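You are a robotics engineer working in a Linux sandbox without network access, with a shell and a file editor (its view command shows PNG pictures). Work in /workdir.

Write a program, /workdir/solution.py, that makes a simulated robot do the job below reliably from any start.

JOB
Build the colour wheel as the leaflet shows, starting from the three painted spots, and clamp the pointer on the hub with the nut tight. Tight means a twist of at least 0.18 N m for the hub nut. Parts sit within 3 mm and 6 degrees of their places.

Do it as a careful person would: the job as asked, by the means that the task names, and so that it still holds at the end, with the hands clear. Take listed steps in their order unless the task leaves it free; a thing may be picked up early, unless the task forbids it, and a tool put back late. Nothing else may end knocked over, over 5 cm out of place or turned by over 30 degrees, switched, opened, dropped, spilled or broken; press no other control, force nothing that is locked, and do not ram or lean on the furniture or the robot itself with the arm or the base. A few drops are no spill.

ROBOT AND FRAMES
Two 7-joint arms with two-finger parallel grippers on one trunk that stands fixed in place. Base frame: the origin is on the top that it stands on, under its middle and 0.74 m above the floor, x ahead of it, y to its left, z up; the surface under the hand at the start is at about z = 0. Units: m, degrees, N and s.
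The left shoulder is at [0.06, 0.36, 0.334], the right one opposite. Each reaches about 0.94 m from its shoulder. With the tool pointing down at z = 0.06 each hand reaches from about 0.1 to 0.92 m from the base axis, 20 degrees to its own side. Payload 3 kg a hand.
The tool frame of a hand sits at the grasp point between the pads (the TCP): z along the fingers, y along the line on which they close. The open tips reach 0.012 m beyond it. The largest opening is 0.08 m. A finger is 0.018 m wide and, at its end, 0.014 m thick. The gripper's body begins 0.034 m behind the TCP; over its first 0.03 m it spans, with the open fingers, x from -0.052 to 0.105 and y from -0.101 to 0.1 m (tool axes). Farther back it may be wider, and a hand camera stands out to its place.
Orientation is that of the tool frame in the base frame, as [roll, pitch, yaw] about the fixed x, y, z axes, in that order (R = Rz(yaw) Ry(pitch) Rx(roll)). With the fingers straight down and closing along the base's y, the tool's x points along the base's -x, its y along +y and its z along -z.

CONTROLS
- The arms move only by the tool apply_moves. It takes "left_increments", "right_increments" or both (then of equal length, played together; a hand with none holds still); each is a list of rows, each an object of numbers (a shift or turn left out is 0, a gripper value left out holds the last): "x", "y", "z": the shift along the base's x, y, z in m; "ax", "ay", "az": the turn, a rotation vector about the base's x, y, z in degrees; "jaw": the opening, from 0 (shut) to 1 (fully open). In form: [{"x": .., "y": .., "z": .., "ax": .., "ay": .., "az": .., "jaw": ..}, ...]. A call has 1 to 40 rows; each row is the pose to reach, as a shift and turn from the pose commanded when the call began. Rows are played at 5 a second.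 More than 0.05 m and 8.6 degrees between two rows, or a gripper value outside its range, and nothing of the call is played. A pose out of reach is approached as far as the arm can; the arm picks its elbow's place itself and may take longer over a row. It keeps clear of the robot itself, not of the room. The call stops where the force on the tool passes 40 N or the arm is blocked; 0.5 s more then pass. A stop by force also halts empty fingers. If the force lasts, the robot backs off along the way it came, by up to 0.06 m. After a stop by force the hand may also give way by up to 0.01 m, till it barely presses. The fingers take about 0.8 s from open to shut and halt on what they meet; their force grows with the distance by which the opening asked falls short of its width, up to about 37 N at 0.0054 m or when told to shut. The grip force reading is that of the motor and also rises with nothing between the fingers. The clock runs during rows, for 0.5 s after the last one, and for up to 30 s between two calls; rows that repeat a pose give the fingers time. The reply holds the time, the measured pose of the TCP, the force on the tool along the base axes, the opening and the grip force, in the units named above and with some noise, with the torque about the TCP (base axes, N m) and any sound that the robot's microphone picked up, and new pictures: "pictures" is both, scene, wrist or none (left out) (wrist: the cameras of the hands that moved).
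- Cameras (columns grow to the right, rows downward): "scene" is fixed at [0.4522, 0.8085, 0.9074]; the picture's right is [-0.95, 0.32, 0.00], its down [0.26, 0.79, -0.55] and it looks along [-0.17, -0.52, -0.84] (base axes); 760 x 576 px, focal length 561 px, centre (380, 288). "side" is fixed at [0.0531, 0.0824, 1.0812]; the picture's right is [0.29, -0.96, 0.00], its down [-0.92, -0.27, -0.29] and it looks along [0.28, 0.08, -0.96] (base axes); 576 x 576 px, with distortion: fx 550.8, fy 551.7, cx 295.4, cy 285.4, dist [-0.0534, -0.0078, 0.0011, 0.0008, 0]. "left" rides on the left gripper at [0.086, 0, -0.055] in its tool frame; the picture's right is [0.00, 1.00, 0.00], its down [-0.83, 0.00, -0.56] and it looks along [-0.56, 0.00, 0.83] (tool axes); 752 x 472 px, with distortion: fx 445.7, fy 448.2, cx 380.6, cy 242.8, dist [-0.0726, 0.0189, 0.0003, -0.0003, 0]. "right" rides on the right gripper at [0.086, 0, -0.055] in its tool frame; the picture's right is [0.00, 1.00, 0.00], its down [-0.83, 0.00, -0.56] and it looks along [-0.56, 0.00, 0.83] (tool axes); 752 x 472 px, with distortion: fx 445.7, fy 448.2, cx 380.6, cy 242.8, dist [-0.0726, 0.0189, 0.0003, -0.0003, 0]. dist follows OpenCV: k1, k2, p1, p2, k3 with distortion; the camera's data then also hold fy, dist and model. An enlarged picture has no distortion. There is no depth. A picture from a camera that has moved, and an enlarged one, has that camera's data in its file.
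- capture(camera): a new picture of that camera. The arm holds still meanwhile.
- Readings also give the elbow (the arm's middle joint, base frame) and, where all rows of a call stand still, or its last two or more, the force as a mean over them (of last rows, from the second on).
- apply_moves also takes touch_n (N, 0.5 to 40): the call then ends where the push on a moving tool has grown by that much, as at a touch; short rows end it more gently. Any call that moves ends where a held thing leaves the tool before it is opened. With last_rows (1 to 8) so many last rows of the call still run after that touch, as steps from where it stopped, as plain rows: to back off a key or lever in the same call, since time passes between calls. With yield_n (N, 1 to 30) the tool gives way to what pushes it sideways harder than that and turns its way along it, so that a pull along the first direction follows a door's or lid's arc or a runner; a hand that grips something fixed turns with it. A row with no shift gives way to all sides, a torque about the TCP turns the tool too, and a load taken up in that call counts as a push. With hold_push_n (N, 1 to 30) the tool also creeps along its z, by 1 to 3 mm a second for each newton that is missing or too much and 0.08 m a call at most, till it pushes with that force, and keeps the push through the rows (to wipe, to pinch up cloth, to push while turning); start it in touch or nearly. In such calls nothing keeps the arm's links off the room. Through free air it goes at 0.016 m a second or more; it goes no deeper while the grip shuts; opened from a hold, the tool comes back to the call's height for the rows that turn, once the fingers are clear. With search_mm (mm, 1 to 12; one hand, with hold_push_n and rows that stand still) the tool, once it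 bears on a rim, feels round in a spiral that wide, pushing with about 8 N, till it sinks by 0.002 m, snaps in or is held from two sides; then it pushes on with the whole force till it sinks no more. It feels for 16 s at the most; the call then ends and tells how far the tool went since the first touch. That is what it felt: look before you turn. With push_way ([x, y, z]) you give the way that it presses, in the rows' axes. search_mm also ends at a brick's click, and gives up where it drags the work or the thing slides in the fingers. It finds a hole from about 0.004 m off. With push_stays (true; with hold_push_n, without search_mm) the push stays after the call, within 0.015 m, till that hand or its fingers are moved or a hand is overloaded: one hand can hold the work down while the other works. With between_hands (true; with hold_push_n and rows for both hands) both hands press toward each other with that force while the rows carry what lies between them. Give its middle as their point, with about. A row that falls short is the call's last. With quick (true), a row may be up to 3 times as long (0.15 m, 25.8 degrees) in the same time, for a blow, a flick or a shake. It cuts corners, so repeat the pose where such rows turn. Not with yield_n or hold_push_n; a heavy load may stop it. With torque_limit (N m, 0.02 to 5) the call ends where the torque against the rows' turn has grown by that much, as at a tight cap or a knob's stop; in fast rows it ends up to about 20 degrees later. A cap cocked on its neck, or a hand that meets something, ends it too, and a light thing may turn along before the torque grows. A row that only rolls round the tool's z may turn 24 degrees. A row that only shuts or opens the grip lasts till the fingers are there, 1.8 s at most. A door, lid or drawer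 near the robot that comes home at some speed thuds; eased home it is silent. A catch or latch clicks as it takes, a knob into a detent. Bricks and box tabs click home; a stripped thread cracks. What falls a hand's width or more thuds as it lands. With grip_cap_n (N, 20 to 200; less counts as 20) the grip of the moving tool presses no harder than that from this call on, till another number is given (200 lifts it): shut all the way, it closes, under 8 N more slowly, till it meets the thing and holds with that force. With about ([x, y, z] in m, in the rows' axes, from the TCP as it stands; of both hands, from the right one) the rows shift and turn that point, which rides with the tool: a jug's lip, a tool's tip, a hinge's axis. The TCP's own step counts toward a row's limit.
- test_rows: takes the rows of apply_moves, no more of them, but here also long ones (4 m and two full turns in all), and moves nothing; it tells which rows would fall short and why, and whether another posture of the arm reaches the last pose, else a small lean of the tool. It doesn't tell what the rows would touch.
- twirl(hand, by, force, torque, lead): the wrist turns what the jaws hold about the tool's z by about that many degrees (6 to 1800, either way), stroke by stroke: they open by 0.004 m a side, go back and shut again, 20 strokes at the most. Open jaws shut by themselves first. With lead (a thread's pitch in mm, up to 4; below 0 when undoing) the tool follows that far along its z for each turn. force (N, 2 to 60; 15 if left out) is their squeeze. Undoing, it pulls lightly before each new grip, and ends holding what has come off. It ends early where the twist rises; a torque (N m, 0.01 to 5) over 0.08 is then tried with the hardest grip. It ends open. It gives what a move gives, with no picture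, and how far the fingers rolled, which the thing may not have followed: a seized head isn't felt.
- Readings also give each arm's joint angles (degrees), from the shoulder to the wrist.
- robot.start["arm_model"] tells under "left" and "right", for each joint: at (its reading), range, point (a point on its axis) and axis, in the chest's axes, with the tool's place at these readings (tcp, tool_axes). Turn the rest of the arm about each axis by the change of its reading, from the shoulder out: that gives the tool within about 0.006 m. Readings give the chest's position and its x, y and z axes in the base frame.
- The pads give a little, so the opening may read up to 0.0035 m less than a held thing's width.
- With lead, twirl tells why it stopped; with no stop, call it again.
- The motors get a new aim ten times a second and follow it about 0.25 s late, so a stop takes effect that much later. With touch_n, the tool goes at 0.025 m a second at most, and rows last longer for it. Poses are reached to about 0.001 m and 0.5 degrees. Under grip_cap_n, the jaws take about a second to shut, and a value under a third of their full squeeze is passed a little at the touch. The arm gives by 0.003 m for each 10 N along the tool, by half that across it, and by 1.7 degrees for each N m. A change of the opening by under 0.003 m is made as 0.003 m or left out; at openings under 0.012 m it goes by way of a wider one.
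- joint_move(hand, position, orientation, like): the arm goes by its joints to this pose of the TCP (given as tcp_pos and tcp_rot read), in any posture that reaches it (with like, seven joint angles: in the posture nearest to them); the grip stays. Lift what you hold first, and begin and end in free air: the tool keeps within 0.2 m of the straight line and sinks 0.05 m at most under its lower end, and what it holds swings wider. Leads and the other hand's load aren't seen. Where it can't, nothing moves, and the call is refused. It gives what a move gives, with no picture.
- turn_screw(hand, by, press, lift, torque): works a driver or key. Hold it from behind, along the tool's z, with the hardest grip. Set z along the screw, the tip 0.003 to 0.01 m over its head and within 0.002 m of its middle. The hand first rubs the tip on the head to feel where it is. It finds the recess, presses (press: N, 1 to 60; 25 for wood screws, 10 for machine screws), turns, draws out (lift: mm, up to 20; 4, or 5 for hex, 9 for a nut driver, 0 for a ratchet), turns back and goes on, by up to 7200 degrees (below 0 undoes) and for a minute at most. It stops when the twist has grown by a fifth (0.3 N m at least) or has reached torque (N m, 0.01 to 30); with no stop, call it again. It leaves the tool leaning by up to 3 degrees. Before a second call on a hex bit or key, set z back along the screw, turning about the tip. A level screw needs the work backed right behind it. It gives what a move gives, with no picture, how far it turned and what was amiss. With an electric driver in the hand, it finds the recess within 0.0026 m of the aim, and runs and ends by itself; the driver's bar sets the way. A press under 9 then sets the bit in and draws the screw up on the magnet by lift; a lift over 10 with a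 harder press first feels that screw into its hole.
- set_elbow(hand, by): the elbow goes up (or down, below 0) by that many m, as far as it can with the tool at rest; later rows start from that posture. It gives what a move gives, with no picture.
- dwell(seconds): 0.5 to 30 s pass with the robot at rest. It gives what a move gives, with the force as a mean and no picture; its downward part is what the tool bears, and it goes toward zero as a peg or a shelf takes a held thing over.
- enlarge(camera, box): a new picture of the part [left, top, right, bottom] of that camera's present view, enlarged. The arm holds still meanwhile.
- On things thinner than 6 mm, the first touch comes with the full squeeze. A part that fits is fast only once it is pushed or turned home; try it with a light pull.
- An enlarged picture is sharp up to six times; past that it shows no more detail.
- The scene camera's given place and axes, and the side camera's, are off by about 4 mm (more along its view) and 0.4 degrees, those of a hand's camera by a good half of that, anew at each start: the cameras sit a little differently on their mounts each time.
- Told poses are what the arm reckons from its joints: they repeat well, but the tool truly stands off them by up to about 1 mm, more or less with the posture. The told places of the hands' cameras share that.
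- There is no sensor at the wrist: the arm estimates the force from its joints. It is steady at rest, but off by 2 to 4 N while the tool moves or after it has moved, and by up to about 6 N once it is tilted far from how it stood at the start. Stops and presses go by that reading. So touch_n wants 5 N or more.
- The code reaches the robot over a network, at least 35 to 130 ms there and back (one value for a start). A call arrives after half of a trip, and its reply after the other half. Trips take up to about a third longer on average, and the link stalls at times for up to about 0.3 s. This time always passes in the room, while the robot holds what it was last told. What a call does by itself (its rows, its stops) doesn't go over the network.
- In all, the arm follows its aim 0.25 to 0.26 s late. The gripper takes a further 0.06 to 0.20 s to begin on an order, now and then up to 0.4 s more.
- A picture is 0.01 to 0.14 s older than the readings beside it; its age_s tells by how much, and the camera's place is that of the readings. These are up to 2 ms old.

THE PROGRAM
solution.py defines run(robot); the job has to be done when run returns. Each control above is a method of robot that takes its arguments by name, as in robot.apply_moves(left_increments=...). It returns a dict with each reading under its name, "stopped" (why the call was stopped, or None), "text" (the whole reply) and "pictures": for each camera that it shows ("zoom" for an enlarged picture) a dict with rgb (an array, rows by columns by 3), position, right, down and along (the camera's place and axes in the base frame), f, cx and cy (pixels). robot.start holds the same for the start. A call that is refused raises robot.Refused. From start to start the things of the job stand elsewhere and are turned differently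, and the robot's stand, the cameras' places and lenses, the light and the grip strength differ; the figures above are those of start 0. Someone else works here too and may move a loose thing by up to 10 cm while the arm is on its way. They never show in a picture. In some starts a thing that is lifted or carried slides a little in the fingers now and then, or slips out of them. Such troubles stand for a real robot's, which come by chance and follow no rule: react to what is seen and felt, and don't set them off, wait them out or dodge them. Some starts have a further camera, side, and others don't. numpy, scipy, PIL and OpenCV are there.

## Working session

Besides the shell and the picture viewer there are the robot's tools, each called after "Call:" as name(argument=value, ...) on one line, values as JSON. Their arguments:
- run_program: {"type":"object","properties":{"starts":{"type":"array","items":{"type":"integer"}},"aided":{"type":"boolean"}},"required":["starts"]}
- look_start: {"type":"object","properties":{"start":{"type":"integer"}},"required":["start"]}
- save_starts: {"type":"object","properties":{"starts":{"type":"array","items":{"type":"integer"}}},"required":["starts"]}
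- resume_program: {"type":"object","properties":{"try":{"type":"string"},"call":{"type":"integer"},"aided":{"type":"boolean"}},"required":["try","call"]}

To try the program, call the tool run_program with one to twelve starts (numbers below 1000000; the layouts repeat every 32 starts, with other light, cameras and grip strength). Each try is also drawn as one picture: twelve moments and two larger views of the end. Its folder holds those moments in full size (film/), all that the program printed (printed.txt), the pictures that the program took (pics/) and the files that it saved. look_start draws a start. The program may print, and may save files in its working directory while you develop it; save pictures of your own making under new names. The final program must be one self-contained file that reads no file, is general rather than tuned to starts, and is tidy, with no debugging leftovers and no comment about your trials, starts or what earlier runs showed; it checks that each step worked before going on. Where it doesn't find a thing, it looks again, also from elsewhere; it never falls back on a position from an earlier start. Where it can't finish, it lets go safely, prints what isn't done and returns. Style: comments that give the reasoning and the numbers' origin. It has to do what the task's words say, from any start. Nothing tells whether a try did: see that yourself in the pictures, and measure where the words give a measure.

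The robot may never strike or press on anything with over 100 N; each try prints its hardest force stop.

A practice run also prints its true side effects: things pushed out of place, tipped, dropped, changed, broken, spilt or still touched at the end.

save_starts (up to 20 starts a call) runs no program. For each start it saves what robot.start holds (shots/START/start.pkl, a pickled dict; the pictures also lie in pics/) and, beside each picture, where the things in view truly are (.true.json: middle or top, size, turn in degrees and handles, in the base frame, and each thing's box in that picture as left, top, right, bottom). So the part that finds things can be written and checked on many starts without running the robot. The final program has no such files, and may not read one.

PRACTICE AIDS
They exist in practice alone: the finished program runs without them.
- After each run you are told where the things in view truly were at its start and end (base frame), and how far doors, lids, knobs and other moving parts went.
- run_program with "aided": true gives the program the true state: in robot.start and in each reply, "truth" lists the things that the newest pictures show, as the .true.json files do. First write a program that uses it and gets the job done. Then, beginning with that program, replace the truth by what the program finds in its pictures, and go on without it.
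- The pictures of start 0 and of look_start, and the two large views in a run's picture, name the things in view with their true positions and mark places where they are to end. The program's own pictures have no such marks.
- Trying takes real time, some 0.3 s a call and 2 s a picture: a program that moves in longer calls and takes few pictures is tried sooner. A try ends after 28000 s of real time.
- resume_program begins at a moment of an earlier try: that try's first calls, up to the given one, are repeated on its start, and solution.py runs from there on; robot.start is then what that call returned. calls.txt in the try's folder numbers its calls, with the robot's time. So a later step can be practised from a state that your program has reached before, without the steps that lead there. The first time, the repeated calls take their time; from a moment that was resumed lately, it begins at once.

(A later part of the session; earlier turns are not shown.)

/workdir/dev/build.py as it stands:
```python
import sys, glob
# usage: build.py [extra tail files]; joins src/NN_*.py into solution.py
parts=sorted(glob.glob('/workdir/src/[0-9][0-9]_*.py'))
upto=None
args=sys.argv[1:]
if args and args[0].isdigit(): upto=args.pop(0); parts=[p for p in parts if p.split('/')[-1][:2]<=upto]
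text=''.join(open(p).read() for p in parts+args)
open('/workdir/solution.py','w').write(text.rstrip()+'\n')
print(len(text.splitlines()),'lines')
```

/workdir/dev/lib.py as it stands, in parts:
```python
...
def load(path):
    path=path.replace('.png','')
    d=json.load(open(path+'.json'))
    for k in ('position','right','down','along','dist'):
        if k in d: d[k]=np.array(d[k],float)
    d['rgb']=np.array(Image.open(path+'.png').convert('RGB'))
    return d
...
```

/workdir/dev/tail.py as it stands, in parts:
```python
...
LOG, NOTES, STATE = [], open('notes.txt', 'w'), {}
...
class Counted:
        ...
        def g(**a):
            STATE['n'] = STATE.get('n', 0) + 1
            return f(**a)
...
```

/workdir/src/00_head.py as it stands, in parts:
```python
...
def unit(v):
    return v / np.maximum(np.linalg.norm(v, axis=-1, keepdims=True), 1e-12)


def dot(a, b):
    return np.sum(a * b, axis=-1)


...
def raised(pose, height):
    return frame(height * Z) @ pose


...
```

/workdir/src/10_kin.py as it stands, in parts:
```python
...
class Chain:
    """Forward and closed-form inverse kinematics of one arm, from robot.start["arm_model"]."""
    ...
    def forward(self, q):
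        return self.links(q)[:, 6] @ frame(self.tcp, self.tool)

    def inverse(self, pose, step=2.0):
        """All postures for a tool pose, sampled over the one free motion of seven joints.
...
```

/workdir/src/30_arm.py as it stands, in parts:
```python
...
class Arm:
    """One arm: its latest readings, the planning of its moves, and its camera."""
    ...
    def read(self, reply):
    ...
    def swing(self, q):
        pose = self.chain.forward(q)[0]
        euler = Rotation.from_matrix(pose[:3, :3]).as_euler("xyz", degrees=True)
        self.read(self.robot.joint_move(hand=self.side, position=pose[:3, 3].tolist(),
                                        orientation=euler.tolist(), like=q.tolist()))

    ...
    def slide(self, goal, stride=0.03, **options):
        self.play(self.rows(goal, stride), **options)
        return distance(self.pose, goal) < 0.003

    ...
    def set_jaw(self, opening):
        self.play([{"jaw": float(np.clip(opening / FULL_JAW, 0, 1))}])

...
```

Call:
resume_program(try="015_start10", call=65)

```text
start 10: the program ran to its end; ended at 145 s after 5 calls; force stops 0; side effects: wheel blue is still touched; picture: runs/016_start10/film.png
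truly, at the start (base frame, m): colour wheel disc middle [0.355, 0.2, 0.028], turned -90.0 degrees; primrose tint tile middle [0.332, -0.236, 0.011], turned -103.0 degrees; peach tint tile middle [0.517, -0.141, 0.011], turned -78.0 degrees; rose tint tile middle [0.395, 0.497, 0.011], turned -90.0 degrees; lilac tint tile middle [0.224, -0.106, 0.011], turned 32.0 degrees; sky tint tile middle [0.475, -0.015, 0.011], turned 144.0 degrees; mint tint tile middle [0.315, 0.405, 0.011], turned -90.0 degrees; yellow hue tile middle [0.235, 0.405, 0.011], turned -90.0 degrees; yellow orange hue tile middle [0.315, 0.497, 0.011], turned -90.0 degrees; orange hue tile middle [0.365, -0.093, 0.011], turned 176.0 degrees; red orange hue tile middle [0.315, 0.589, 0.011], turned -90.0 degrees; red hue tile middle [0.328, -0.016, 0.011], turned -8.0 degrees; red violet hue tile middle [0.395, 0.405, 0.011], turned -90.0 degrees; violet hue tile middle [0.452, -0.221, 0.011], turned -157.0 degrees; blue violet hue tile middle [0.235, 0.497, 0.011], turned -90.0 degrees; blue hue tile middle [0.185, -0.249, 0.01], turned -165.0 degrees
truly, at the end (base frame, m): colour wheel disc middle [0.355, 0.2, 0.028], turned -90.0 degrees; primrose tint tile middle [0.332, -0.236, 0.011], turned -103.0 degrees; peach tint tile middle [0.517, -0.141, 0.011], turned -78.0 degrees; rose tint tile middle [0.395, 0.497, 0.011], turned -90.0 degrees; lilac tint tile middle [0.224, -0.106, 0.011], turned 32.0 degrees; sky tint tile middle [0.475, -0.015, 0.011], turned 144.0 degrees; mint tint tile middle [0.315, 0.405, 0.011], turned -90.0 degrees; yellow hue tile middle [0.235, 0.405, 0.011], turned -90.0 degrees; yellow orange hue tile middle [0.315, 0.497, 0.011], turned -90.0 degrees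; orange hue tile middle [0.365, -0.093, 0.011], turned 176.0 degrees; red orange hue tile middle [0.315, 0.589, 0.011], turned -90.0 degrees; red hue tile middle [0.302, 0.107, 0.02], turned 150.0 degrees; red violet hue tile middle [0.395, 0.405, 0.011], turned -90.0 degrees; violet hue tile middle [0.452, -0.221, 0.011], turned -157.0 degrees; blue violet hue tile middle [0.235, 0.497, 0.011], turned -90.0 degrees; blue hue tile middle [0.372, 0.083, 0.065], turned 114.0 degrees
['stopped', 'text', 'clock', 'chest position', 'chest axes', 'pictures', 'arm_model']
a [  27.     6.9   -7.2  163.2 -154.7  -19.3  -19.9] (191.0,-248.0,85.5 h15.5 s10.5)
0.0 [  27.     6.9   -7.2  163.2 -154.7  -19.3  -19.9] (190.8,-247.9,85.6 h15.6 s10.5)
0.1 [  28.2     8.61   -5.08  159.98 -139.83  -15.07  -23.51] (225.5,-195.4,78.6 h7.7 s8.9)
0.2 [  29.4    10.32   -2.96  156.76 -124.95  -10.84  -27.12] (262.2,-147.1,75.4 h-0.6 s10.7)
0.3 [  30.6    12.03   -0.84  153.54 -110.08   -6.61  -30.73] (298.3,-104.1,75.5 h-9.2 s13.5)
0.4 [ 31.8   13.74   1.28 150.32 -95.2   -2.38 -34.34] (331.6,-67.0,77.7 h-18.1 s16.0)
0.5 [ 33.    15.45   3.4  147.1  -80.33   1.85 -37.95] (359.8,-35.6,80.6 h-27.0 s17.2)
0.6 [ 34.2   17.16   5.52 143.88 -65.46   6.08 -41.56] (381.0,-9.1,83.1 h-35.7 s16.9)
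0.7 [ 35.4   18.87   7.64 140.66 -50.58  10.31 -45.17] (393.8,13.9,84.2 h-44.1 s15.0)
0.8 [ 36.6   20.58   9.76 137.44 -35.71  14.54 -48.78] (396.9,35.0,83.6 h-52.1 s11.5)
0.9 [ 37.8   22.29  11.88 134.22 -20.83  18.77 -52.39] (390.1,56.2,81.7 h-59.6 s6.6)
1.0 [ 39.    24.    14.   131.    -5.96  23.   -56.  ] (373.3,79.3,79.5 h-66.8 s4.3)
1 it found no way there; nothing moved
0.8 it found no way there; nothing moved
0.6 it found no way there; nothing moved
0.4 ok [ 30.5  13.6   2.6 150.3 -95.4  -2.1 -34.4]
1 ok [ 39.3  24.   13.7 131.   -6.1  23.  -56.1]
```

```bash
cd /workdir && cat > dev/x1.py <<'E'

def work(job): pass
def run(robot):
    arm = Arm(robot, 'right')
    a = arm.q.copy(); b = np.array([39, 24, 14, 131, -5.96, 23, -56.])
    def near(q, dz):
        c = arm.chain.inverse(raised(arm.chain.forward(q)[0], dz), 1.0)
        return c[np.linalg.norm(c - q, axis=1).argmin()]
    def attempt(q, tag):
        try:
            t = robot_clock[0]; arm.swing(q); print(tag, 'ok', np.abs(arm.q - q).max().round(1), round(STATE['clock'] - t, 1)); robot_clock[0] = STATE['clock']; return True
        except robot.Refused as e:
            print(tag, 'refused'); return False
    robot_clock = [STATE['clock']]
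    for dz in (0.01, 0.02, 0.04, 0.07):
        attempt(near(a, dz), f'up {dz}')
        if attempt(near(b, dz), f'across {dz}'):
            attempt(near(a, dz), 'back')
    attempt(near(b, 0), 'across, down to the end')
E
python3 dev/build.py dev/tail.py dev/x1.py
```

```text
1338 lines
```

Call:
resume_program(try="015_start10", call=65)

```text
start 10: the program crashed; ended at 143 s after 6 calls; force stops 0; side effects: wheel blue is still touched; picture: runs/017_start10/film.png
truly, at the start (base frame, m): colour wheel disc middle [0.355, 0.2, 0.028], turned -90.0 degrees; primrose tint tile middle [0.332, -0.236, 0.011], turned -103.0 degrees; peach tint tile middle [0.517, -0.141, 0.011], turned -78.0 degrees; rose tint tile middle [0.395, 0.497, 0.011], turned -90.0 degrees; lilac tint tile middle [0.224, -0.106, 0.011], turned 32.0 degrees; sky tint tile middle [0.475, -0.015, 0.011], turned 144.0 degrees; mint tint tile middle [0.315, 0.405, 0.011], turned -90.0 degrees; yellow hue tile middle [0.235, 0.405, 0.011], turned -90.0 degrees; yellow orange hue tile middle [0.315, 0.497, 0.011], turned -90.0 degrees; orange hue tile middle [0.365, -0.093, 0.011], turned 176.0 degrees; red orange hue tile middle [0.315, 0.589, 0.011], turned -90.0 degrees; red hue tile middle [0.328, -0.016, 0.011], turned -8.0 degrees; red violet hue tile middle [0.395, 0.405, 0.011], turned -90.0 degrees; violet hue tile middle [0.452, -0.221, 0.011], turned -157.0 degrees; blue violet hue tile middle [0.235, 0.497, 0.011], turned -90.0 degrees; blue hue tile middle [0.185, -0.249, 0.01], turned -165.0 degrees
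truly, at the end (base frame, m): colour wheel disc middle [0.355, 0.2, 0.028], turned -90.0 degrees; primrose tint tile middle [0.332, -0.236, 0.011], turned -103.0 degrees; peach tint tile middle [0.517, -0.141, 0.011], turned -78.0 degrees; rose tint tile middle [0.395, 0.497, 0.011], turned -90.0 degrees; lilac tint tile middle [0.224, -0.106, 0.011], turned 32.0 degrees; sky tint tile middle [0.475, -0.015, 0.011], turned 144.0 degrees; mint tint tile middle [0.315, 0.405, 0.011], turned -90.0 degrees; yellow hue tile middle [0.235, 0.405, 0.011], turned -90.0 degrees; yellow orange hue tile middle [0.315, 0.497, 0.011], turned -90.0 degrees; orange hue tile middle [0.365, -0.093, 0.011], turned 176.0 degrees; red orange hue tile middle [0.315, 0.589, 0.011], turned -90.0 degrees; red hue tile middle [0.302, 0.107, 0.02], turned 150.0 degrees; red violet hue tile middle [0.395, 0.405, 0.011], turned -90.0 degrees; violet hue tile middle [0.452, -0.221, 0.011], turned -157.0 degrees; blue violet hue tile middle [0.235, 0.497, 0.011], turned -90.0 degrees; blue hue tile middle [0.185, -0.248, 0.112], turned -165.0 degrees
up 0.01 ok 0.4 0.9
across 0.01 refused
up 0.02 ok 2.4 0.9
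across 0.02 refused
up 0.04 ok 1.3 0.9
across 0.04 refused
Traceback (most recent call last):
  File "solution.py", line 1335, in run
    attempt(near(a, dz), f'up {dz}')
            ~~~~^^^^^^^
  File "solution.py", line 1327, in near
    return c[np.linalg.norm(c - q, axis=1).argmin()]
             ~~~~~~~~~~~~~~~~~~~~~~~~~~~~~~~~~~~~^^
ValueError: attempt to get argmin of an empty sequence
```

```bash
cd /workdir && cat > dev/x1.py <<'E'

def work(job): pass
def run(robot):
    arm = Arm(robot, 'right')
    a = arm.q.copy(); b = np.array([39, 24, 14, 131, -5.96, 23, -56.])
    def attempt(q, tag):
        try:
            arm.swing(q); print(tag, 'ok', np.abs(arm.q - q).max().round(1)); return True
        except robot.Refused as e:
            print(tag, 'refused'); return False
    at = lambda t: a + t * (b - a)
    now = 0
    for t in (0.55, 0.5, 0.45, 0.4):
        if attempt(at(t), f'{now}->{t}'): now = t; break
    attempt(b, 'b')
    for t in (0, 0.1, 0.2, 0.3, 0.35, 0.4):
        if attempt(at(t), f'1->{t}'): now = t; break
    attempt(a, 'a')
    # put it down and try empty
    arm.slide(raised(arm.pose, -0.06), 0.01); arm.set_jaw(0.05); arm.slide(raised(arm.pose, 0.06))
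    attempt(a, 'a')
    attempt(b, 'empty a->b')
E
python3 dev/build.py dev/tail.py dev/x1.py
```

```text
1341 lines
```

Call:
resume_program(try="015_start10", call=65)

```text
start 10: the program ran to its end; ended at 159 s after 17 calls; force stops 0; side effects: none; picture: runs/018_start10/film.png
truly, at the start (base frame, m): colour wheel disc middle [0.355, 0.2, 0.028], turned -90.0 degrees; primrose tint tile middle [0.332, -0.236, 0.011], turned -103.0 degrees; peach tint tile middle [0.517, -0.141, 0.011], turned -78.0 degrees; rose tint tile middle [0.395, 0.497, 0.011], turned -90.0 degrees; lilac tint tile middle [0.224, -0.106, 0.011], turned 32.0 degrees; sky tint tile middle [0.475, -0.015, 0.011], turned 144.0 degrees; mint tint tile middle [0.315, 0.405, 0.011], turned -90.0 degrees; yellow hue tile middle [0.235, 0.405, 0.011], turned -90.0 degrees; yellow orange hue tile middle [0.315, 0.497, 0.011], turned -90.0 degrees; orange hue tile middle [0.365, -0.093, 0.011], turned 176.0 degrees; red orange hue tile middle [0.315, 0.589, 0.011], turned -90.0 degrees; red hue tile middle [0.328, -0.016, 0.011], turned -8.0 degrees; red violet hue tile middle [0.395, 0.405, 0.011], turned -90.0 degrees; violet hue tile middle [0.452, -0.221, 0.011], turned -157.0 degrees; blue violet hue tile middle [0.235, 0.497, 0.011], turned -90.0 degrees; blue hue tile middle [0.185, -0.249, 0.01], turned -165.0 degrees
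truly, at the end (base frame, m): colour wheel disc middle [0.355, 0.2, 0.028], turned -90.0 degrees; primrose tint tile middle [0.332, -0.236, 0.011], turned -103.0 degrees; peach tint tile middle [0.517, -0.141, 0.011], turned -78.0 degrees; rose tint tile middle [0.395, 0.497, 0.011], turned -90.0 degrees; lilac tint tile middle [0.224, -0.106, 0.011], turned 32.0 degrees; sky tint tile middle [0.475, -0.015, 0.011], turned 144.0 degrees; mint tint tile middle [0.315, 0.405, 0.011], turned -90.0 degrees; yellow hue tile middle [0.235, 0.405, 0.011], turned -90.0 degrees; yellow orange hue tile middle [0.315, 0.497, 0.011], turned -90.0 degrees; orange hue tile middle [0.365, -0.093, 0.011], turned 176.0 degrees; red orange hue tile middle [0.315, 0.589, 0.011], turned -90.0 degrees; red hue tile middle [0.302, 0.107, 0.02], turned 150.0 degrees; red violet hue tile middle [0.395, 0.405, 0.011], turned -90.0 degrees; violet hue tile middle [0.452, -0.221, 0.011], turned -157.0 degrees; blue violet hue tile middle [0.235, 0.497, 0.011], turned -90.0 degrees; blue hue tile middle [0.185, -0.249, 0.01], turned -166.0 degrees
0->0.55 refused
0->0.5 refused
0->0.45 refused
0->0.4 ok 1.1
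b ok 0.4
1->0 refused
1->0.1 refused
1->0.2 refused
1->0.3 refused
1->0.35 refused
1->0.4 ok 2.3
a ok 3.3
a ok 6.9
empty a->b ok 0.3
```

```bash
cd /workdir && cat > dev/t1.py <<'E'
exec(open('dev/off.py').read())
s=pickle.load(open('shots/10/start.pkl','rb'))
ch=Chain(s['arm_model']['right'],np.array(s['chest position']),s['chest axes'])
a=np.array([27,6.9,-7.2,163.2,-154.7,-19.3,-19.9]); b=np.array([39, 24, 14, 131, -5.96, 23, -56.])
ang=lambda u,v:np.degrees(np.arccos(np.clip(dot(u,v),-1,1)))
for t0,t1,res in [(0,1,0),(0,.8,0),(0,.6,0),(0,.55,0),(0,.5,0),(0,.45,0),(0,.4,1),(.4,1,1),(1,0,0),(1,.3,0),(1,.35,0),(1,.4,1),(.4,0,1)]:
    ts=np.linspace(t0,t1,41); P=ch.forward(a+ts[:,None]*(b-a))
    z=P[:,:3,2]; g=P[:,2,:3]
    u=np.linspace(0,1,41)[:,None]
    line=P[0,:3,3]+u*(P[-1,:3,3]-P[0,:3,3])
    print(t0,t1,'ok ' if res else 'REF', 'z-from-start %.1f end %.1f'%(ang(z,z[0]).max(),ang(z[-1],z[0])),'g-from-start %.1f end %.1f'%(ang(g,g[0]).max(),ang(g[-1],g[0])),
      'g-lerp %.1f'%ang(g,unit(g[0]+u*(g[-1]-g[0]))).max(),'off line %.0f'%(1e3*np.linalg.norm(P[:,:3,3]-line,axis=1).max()),'sink %.1f'%(1e3*(min(P[0,2,3],P[-1,2,3])-P[:,2,3].min())))
E
python3 dev/t1.py
```

```text
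0 1 REF z-from-start 25.0 end 8.7 g-from-start 18.8 end 7.0 g-lerp 18.7 off line 93 sink 4.4
0 0.8 REF z-from-start 25.0 end 20.4 g-from-start 18.8 end 12.5 g-lerp 11.4 off line 55 sink 8.5
0 0.6 REF z-from-start 25.0 end 25.0 g-from-start 18.8 end 18.3 g-lerp 5.8 off line 29 sink 8.0
0 0.55 REF z-from-start 24.9 end 24.9 g-from-start 18.8 end 18.7 g-lerp 4.7 off line 24 sink 6.9
0 0.5 REF z-from-start 24.5 end 24.5 g-from-start 18.7 end 18.7 g-lerp 3.8 off line 19 sink 5.5
0 0.45 REF z-from-start 23.6 end 23.6 g-from-start 18.4 end 18.4 g-lerp 2.9 off line 16 sink 4.0
0 0.4 ok  z-from-start 22.2 end 22.2 g-from-start 17.6 end 17.6 g-lerp 2.2 off line 12 sink 2.6
0.4 1 ok  z-from-start 14.2 end 14.2 g-from-start 17.8 end 17.8 g-lerp 7.8 off line 42 sink 0.0
1 0 REF z-from-start 16.5 end 8.7 g-from-start 19.2 end 7.0 g-lerp 18.7 off line 93 sink 4.4
1 0.3 REF z-from-start 16.5 end 11.0 g-from-start 19.2 end 15.2 g-lerp 10.3 off line 55 sink 0.0
1 0.35 REF z-from-start 16.5 end 12.8 g-from-start 19.2 end 16.7 g-lerp 9.0 off line 49 sink 0.0
1 0.4 ok  z-from-start 16.5 end 14.2 g-from-start 19.2 end 17.8 g-lerp 7.8 off line 42 sink 0.0
0.4 0 ok  z-from-start 22.2 end 22.2 g-from-start 17.6 end 17.6 g-lerp 2.2 off line 12 sink 2.6
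```

```bash
cd /workdir && grep -l twirl runs/*/solution.py; for r in $(grep -l twirl runs/*/solution.py | xargs -n1 dirname); do echo == $r; cut -c1-420 $r/printed.txt | tail -25; done; grep -n -B12 -A12 twirl $(grep -l twirl runs/*/solution.py | tail -1) | cut -c1-200 | tail -60
```

```text
runs/008_start0/solution.py
runs/009_start0/solution.py
== runs/008_start0
None [('tcp_pos', [0.3537, 0.1996, 0.0623]), ('tcp_rot', [-179.8, -0.6, 180.0]), ('contact_force', [1.8, -0.3, 0.3]), ('mean force', [1.36, -0.23, 0.42]), ('ft_torque', [-0.01, 0.32, -0.1]), ('opening', 0.042), ('grip_force', 0.0), ('joint angles', [54.9, 37.4, 7.5, 107.6, -7.1, 35.9, 66.7])] 91.5 ['fingers rolled: 360.0', 'strokes: 3']
None [('tcp_pos', [0.3541, 0.1993, 0.0613]), ('tcp_rot', [180.0, -0.5, 179.8]), ('contact_force', [1.1, 0.5, -0.6]), ('mean force', [0.98, 0.3, -0.58]), ('ft_torque', [-0.17, 0.23, -0.02]), ('opening', 0.042), ('grip_force', 0.1), ('joint angles', [55.7, 37.5, 6.6, 107.7, -6.2, 35.4, 66.3])] 120.2 ['fingers rolled: 360.0', 'strokes: 3']
None [('tcp_pos', [0.3543, 0.1992, 0.0596]), ('tcp_rot', [179.9, -0.9, 179.8]), ('contact_force', [1.8, -0.1, 0.0]), ('mean force', [1.87, -0.3, -0.05]), ('ft_torque', [0.07, 0.25, -0.05]), ('opening', 0.0423), ('grip_force', 0.0), ('joint angles', [55.9, 37.7, 6.4, 107.5, -5.3, 35.4, 65.5])] 149.5 ['fingers rolled: 360.0', 'strokes: 3']
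None [('tcp_pos', [0.3544, 0.199, 0.0582]), ('tcp_rot', [179.7, -0.9, 179.7]), ('contact_force', [2.7, 0.1, 0.6]), ('mean force', [2.68, -0.02, 0.47]), ('ft_torque', [-0.06, 0.39, 0.0]), ('opening', 0.0406), ('grip_force', 0.0), ('joint angles', [56.2, 37.7, 6.0, 107.7, -4.9, 35.0, 65.3])] 178.2 ['fingers rolled: 360.0', 'strokes: 3']
None [('tcp_pos', [0.3541, 0.1987, 0.0568]), ('tcp_rot', [179.3, -0.9, 179.4]), ('contact_force', [0.7, -0.2, -0.5]), ('mean force', [0.51, -0.32, -0.45]), ('ft_torque', [0.02, 0.2, -0.06]), ('opening', 0.0395), ('grip_force', 0.0), ('joint angles', [56.3, 37.7, 5.9, 108.1, -4.4, 34.2, 65.2])] 206.7 ['fingers rolled: 360.0', 'strokes: 3']
== runs/009_start0
None [('tcp_pos', [0.354, 0.1991, 0.0608]), ('tcp_rot', [-179.8, -0.5, 119.9]), ('contact_force', [2.1, 0.7, -0.7]), ('mean force', [2.19, 0.69, -0.53]), ('ft_torque', [-0.06, 0.32, 0.0]), ('opening', 0.042), ('grip_force', 0.0)] 126.4 ['fingers rolled: 960.0', 'strokes: 6'] ['stopped', 'text', 'clock', 'fingers rolled', 'strokes', 'pictures']
None [('tcp_pos', [0.3539, 0.1984, 0.0586]), ('tcp_rot', [179.9, -0.6, 119.5]), ('contact_force', [1.0, 0.0, -1.5]), ('mean force', [1.15, -0.03, -1.45]), ('ft_torque', [0.03, 0.16, -0.02]), ('opening', 0.0416), ('grip_force', 0.1)] 178.3 ['fingers rolled: 720.0', 'strokes: 5'] ['stopped', 'text', 'clock', 'fingers rolled', 'strokes', 'pictures']
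the twist at the wrist rose to the torque asked for [('tcp_pos', [0.3535, 0.1986, 0.0572]), ('tcp_rot', [179.6, 0.2, -112.4]), ('contact_force', [-0.4, 1.2, 1.4]), ('mean force', [-0.59, 1.14, 1.28]), ('ft_torque', [-0.22, 0.19, -0.06]), ('opening', 0.0403), ('grip_force', 0.0)] 224.0 ['fingers rolled: 467.0', 'strokes: 5', 'stopped: the twist at the wrist rose to the torque asked for'] ['stopped', 'text', 'clock', '
the twist at the wrist rose to the torque asked for [('tcp_pos', [0.3538, 0.1989, 0.0571]), ('tcp_rot', [179.5, 0.1, -129.5]), ('contact_force', [2.3, -0.3, 0.3]), ('mean force', [2.29, -0.18, 0.17]), ('ft_torque', [-0.08, 0.38, -0.02]), ('opening', 0.0427), ('grip_force', 0.1)] 236.8 ['fingers rolled: 11.0', 'strokes: 2', 'stopped: the twist at the wrist rose to the torque asked for'] ['stopped', 'text', 'clock', 'f
right [0.3538 0.1989 0.1171] None [0.3536, 0.1989, 0.1173] [179.5, 0.1, -129.5] [0.7, 0.1, -1.3] 0.0427 0.0 [45.8, 31.9, 17.3, 109.0, -13.2, 40.8, 20.2] 238.1
24-        o = s.r.apply_moves(**{s.h+'_increments': rows}, **kw)
25-        s.p, s.R = np.array(p, float), R
26-        h = s.h
27-        print(h, np.round(p,4), o['stopped'], o[h+'_tcp_pos'], o[h+'_tcp_rot'], o[h+'_contact_force'], o[h+'_opening'], o[h+'_grip_force'], o[h+'_joint angles'], o['clock'])
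28-        if o['stopped']:
29-            print(o['text']); s.p = np.array(o[h+'_tcp_pos'])
30-        return o
31-def brief(o,h='right'):
32-    print(o['stopped'],[ (k[6:],o[k]) for k in o if k.startswith(h) and 'elbow' not in k and 'angles' not in k],o['clock'],[l for l in o['text'].split('\n') if not l.startswith(('left','right_','ch
33-def run(robot):
34-    L, R = Arm(robot, 'left'), Arm(robot, 'right')
35-    for by in (1800,720,720,90):
36:        o=robot.twirl(hand='right',by=by,force=15,torque=0.22,lead=1.5); brief(o)
37-        robot.capture(camera='right')
38-    R.p=np.array(o['right_tcp_pos'])
39-    R.go(R.p+[0,0,0.06],pictures='wrist')
```

```bash
cd /workdir && sed -n 33,80p runs/008_start0/solution.py | cut -c1-220; cat runs/008_start0/printed.txt | head -30 | cut -c1-260; ls runs/009_start0 runs/009_start0/pics; sed -n 1,14p runs/009_start0/printed.txt | cut -c1-200
```

```text
def run(robot):
    L, R = Arm(robot, 'left'), Arm(robot, 'right')
    for i in range(5):
        o=robot.twirl(hand='right',by=360,force=15,torque=0.25,lead=2.0); brief(o)
        robot.capture(camera='right')
None [('tcp_pos', [0.3537, 0.1996, 0.0623]), ('tcp_rot', [-179.8, -0.6, 180.0]), ('contact_force', [1.8, -0.3, 0.3]), ('mean force', [1.36, -0.23, 0.42]), ('ft_torque', [-0.01, 0.32, -0.1]), ('opening', 0.042), ('grip_force', 0.0), ('joint angles', [54.9, 37.4
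None [('tcp_pos', [0.3541, 0.1993, 0.0613]), ('tcp_rot', [180.0, -0.5, 179.8]), ('contact_force', [1.1, 0.5, -0.6]), ('mean force', [0.98, 0.3, -0.58]), ('ft_torque', [-0.17, 0.23, -0.02]), ('opening', 0.042), ('grip_force', 0.1), ('joint angles', [55.7, 37.5,
None [('tcp_pos', [0.3543, 0.1992, 0.0596]), ('tcp_rot', [179.9, -0.9, 179.8]), ('contact_force', [1.8, -0.1, 0.0]), ('mean force', [1.87, -0.3, -0.05]), ('ft_torque', [0.07, 0.25, -0.05]), ('opening', 0.0423), ('grip_force', 0.0), ('joint angles', [55.9, 37.7
None [('tcp_pos', [0.3544, 0.199, 0.0582]), ('tcp_rot', [179.7, -0.9, 179.7]), ('contact_force', [2.7, 0.1, 0.6]), ('mean force', [2.68, -0.02, 0.47]), ('ft_torque', [-0.06, 0.39, 0.0]), ('opening', 0.0406), ('grip_force', 0.0), ('joint angles', [56.2, 37.7, 6
None [('tcp_pos', [0.3541, 0.1987, 0.0568]), ('tcp_rot', [179.3, -0.9, 179.4]), ('contact_force', [0.7, -0.2, -0.5]), ('mean force', [0.51, -0.32, -0.45]), ('ft_torque', [0.02, 0.2, -0.06]), ('opening', 0.0395), ('grip_force', 0.0), ('joint angles', [56.3, 37.
runs/009_start0:
calls.txt
film
film.png
pics
printed.txt
solution.py

runs/009_start0/pics:
044_right.json
044_right.png
047_right.json
047_right.png
050_right.json
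050_right.png
053_right.json
053_right.png
056_right.json
056_right.png
057_right.json
057_right.png
None [('tcp_pos', [0.354, 0.1991, 0.0608]), ('tcp_rot', [-179.8, -0.5, 119.9]), ('contact_force', [2.1, 0.7, -0.7]), ('mean force', [2.19, 0.69, -0.53]), ('ft_torque', [-0.06, 0.32, 0.0]), ('opening',
None [('tcp_pos', [0.3539, 0.1984, 0.0586]), ('tcp_rot', [179.9, -0.6, 119.5]), ('contact_force', [1.0, 0.0, -1.5]), ('mean force', [1.15, -0.03, -1.45]), ('ft_torque', [0.03, 0.16, -0.02]), ('opening
the twist at the wrist rose to the torque asked for [('tcp_pos', [0.3535, 0.1986, 0.0572]), ('tcp_rot', [179.6, 0.2, -112.4]), ('contact_force', [-0.4, 1.2, 1.4]), ('mean force', [-0.59, 1.14, 1.28]),
the twist at the wrist rose to the torque asked for [('tcp_pos', [0.3538, 0.1989, 0.0571]), ('tcp_rot', [179.5, 0.1, -129.5]), ('contact_force', [2.3, -0.3, 0.3]), ('mean force', [2.29, -0.18, 0.17]),
right [0.3538 0.1989 0.1171] None [0.3536, 0.1989, 0.1173] [179.5, 0.1, -129.5] [0.7, 0.1, -1.3] 0.0427 0.0 [45.8, 31.9, 17.3, 109.0, -13.2, 40.8, 20.2] 238.1
```

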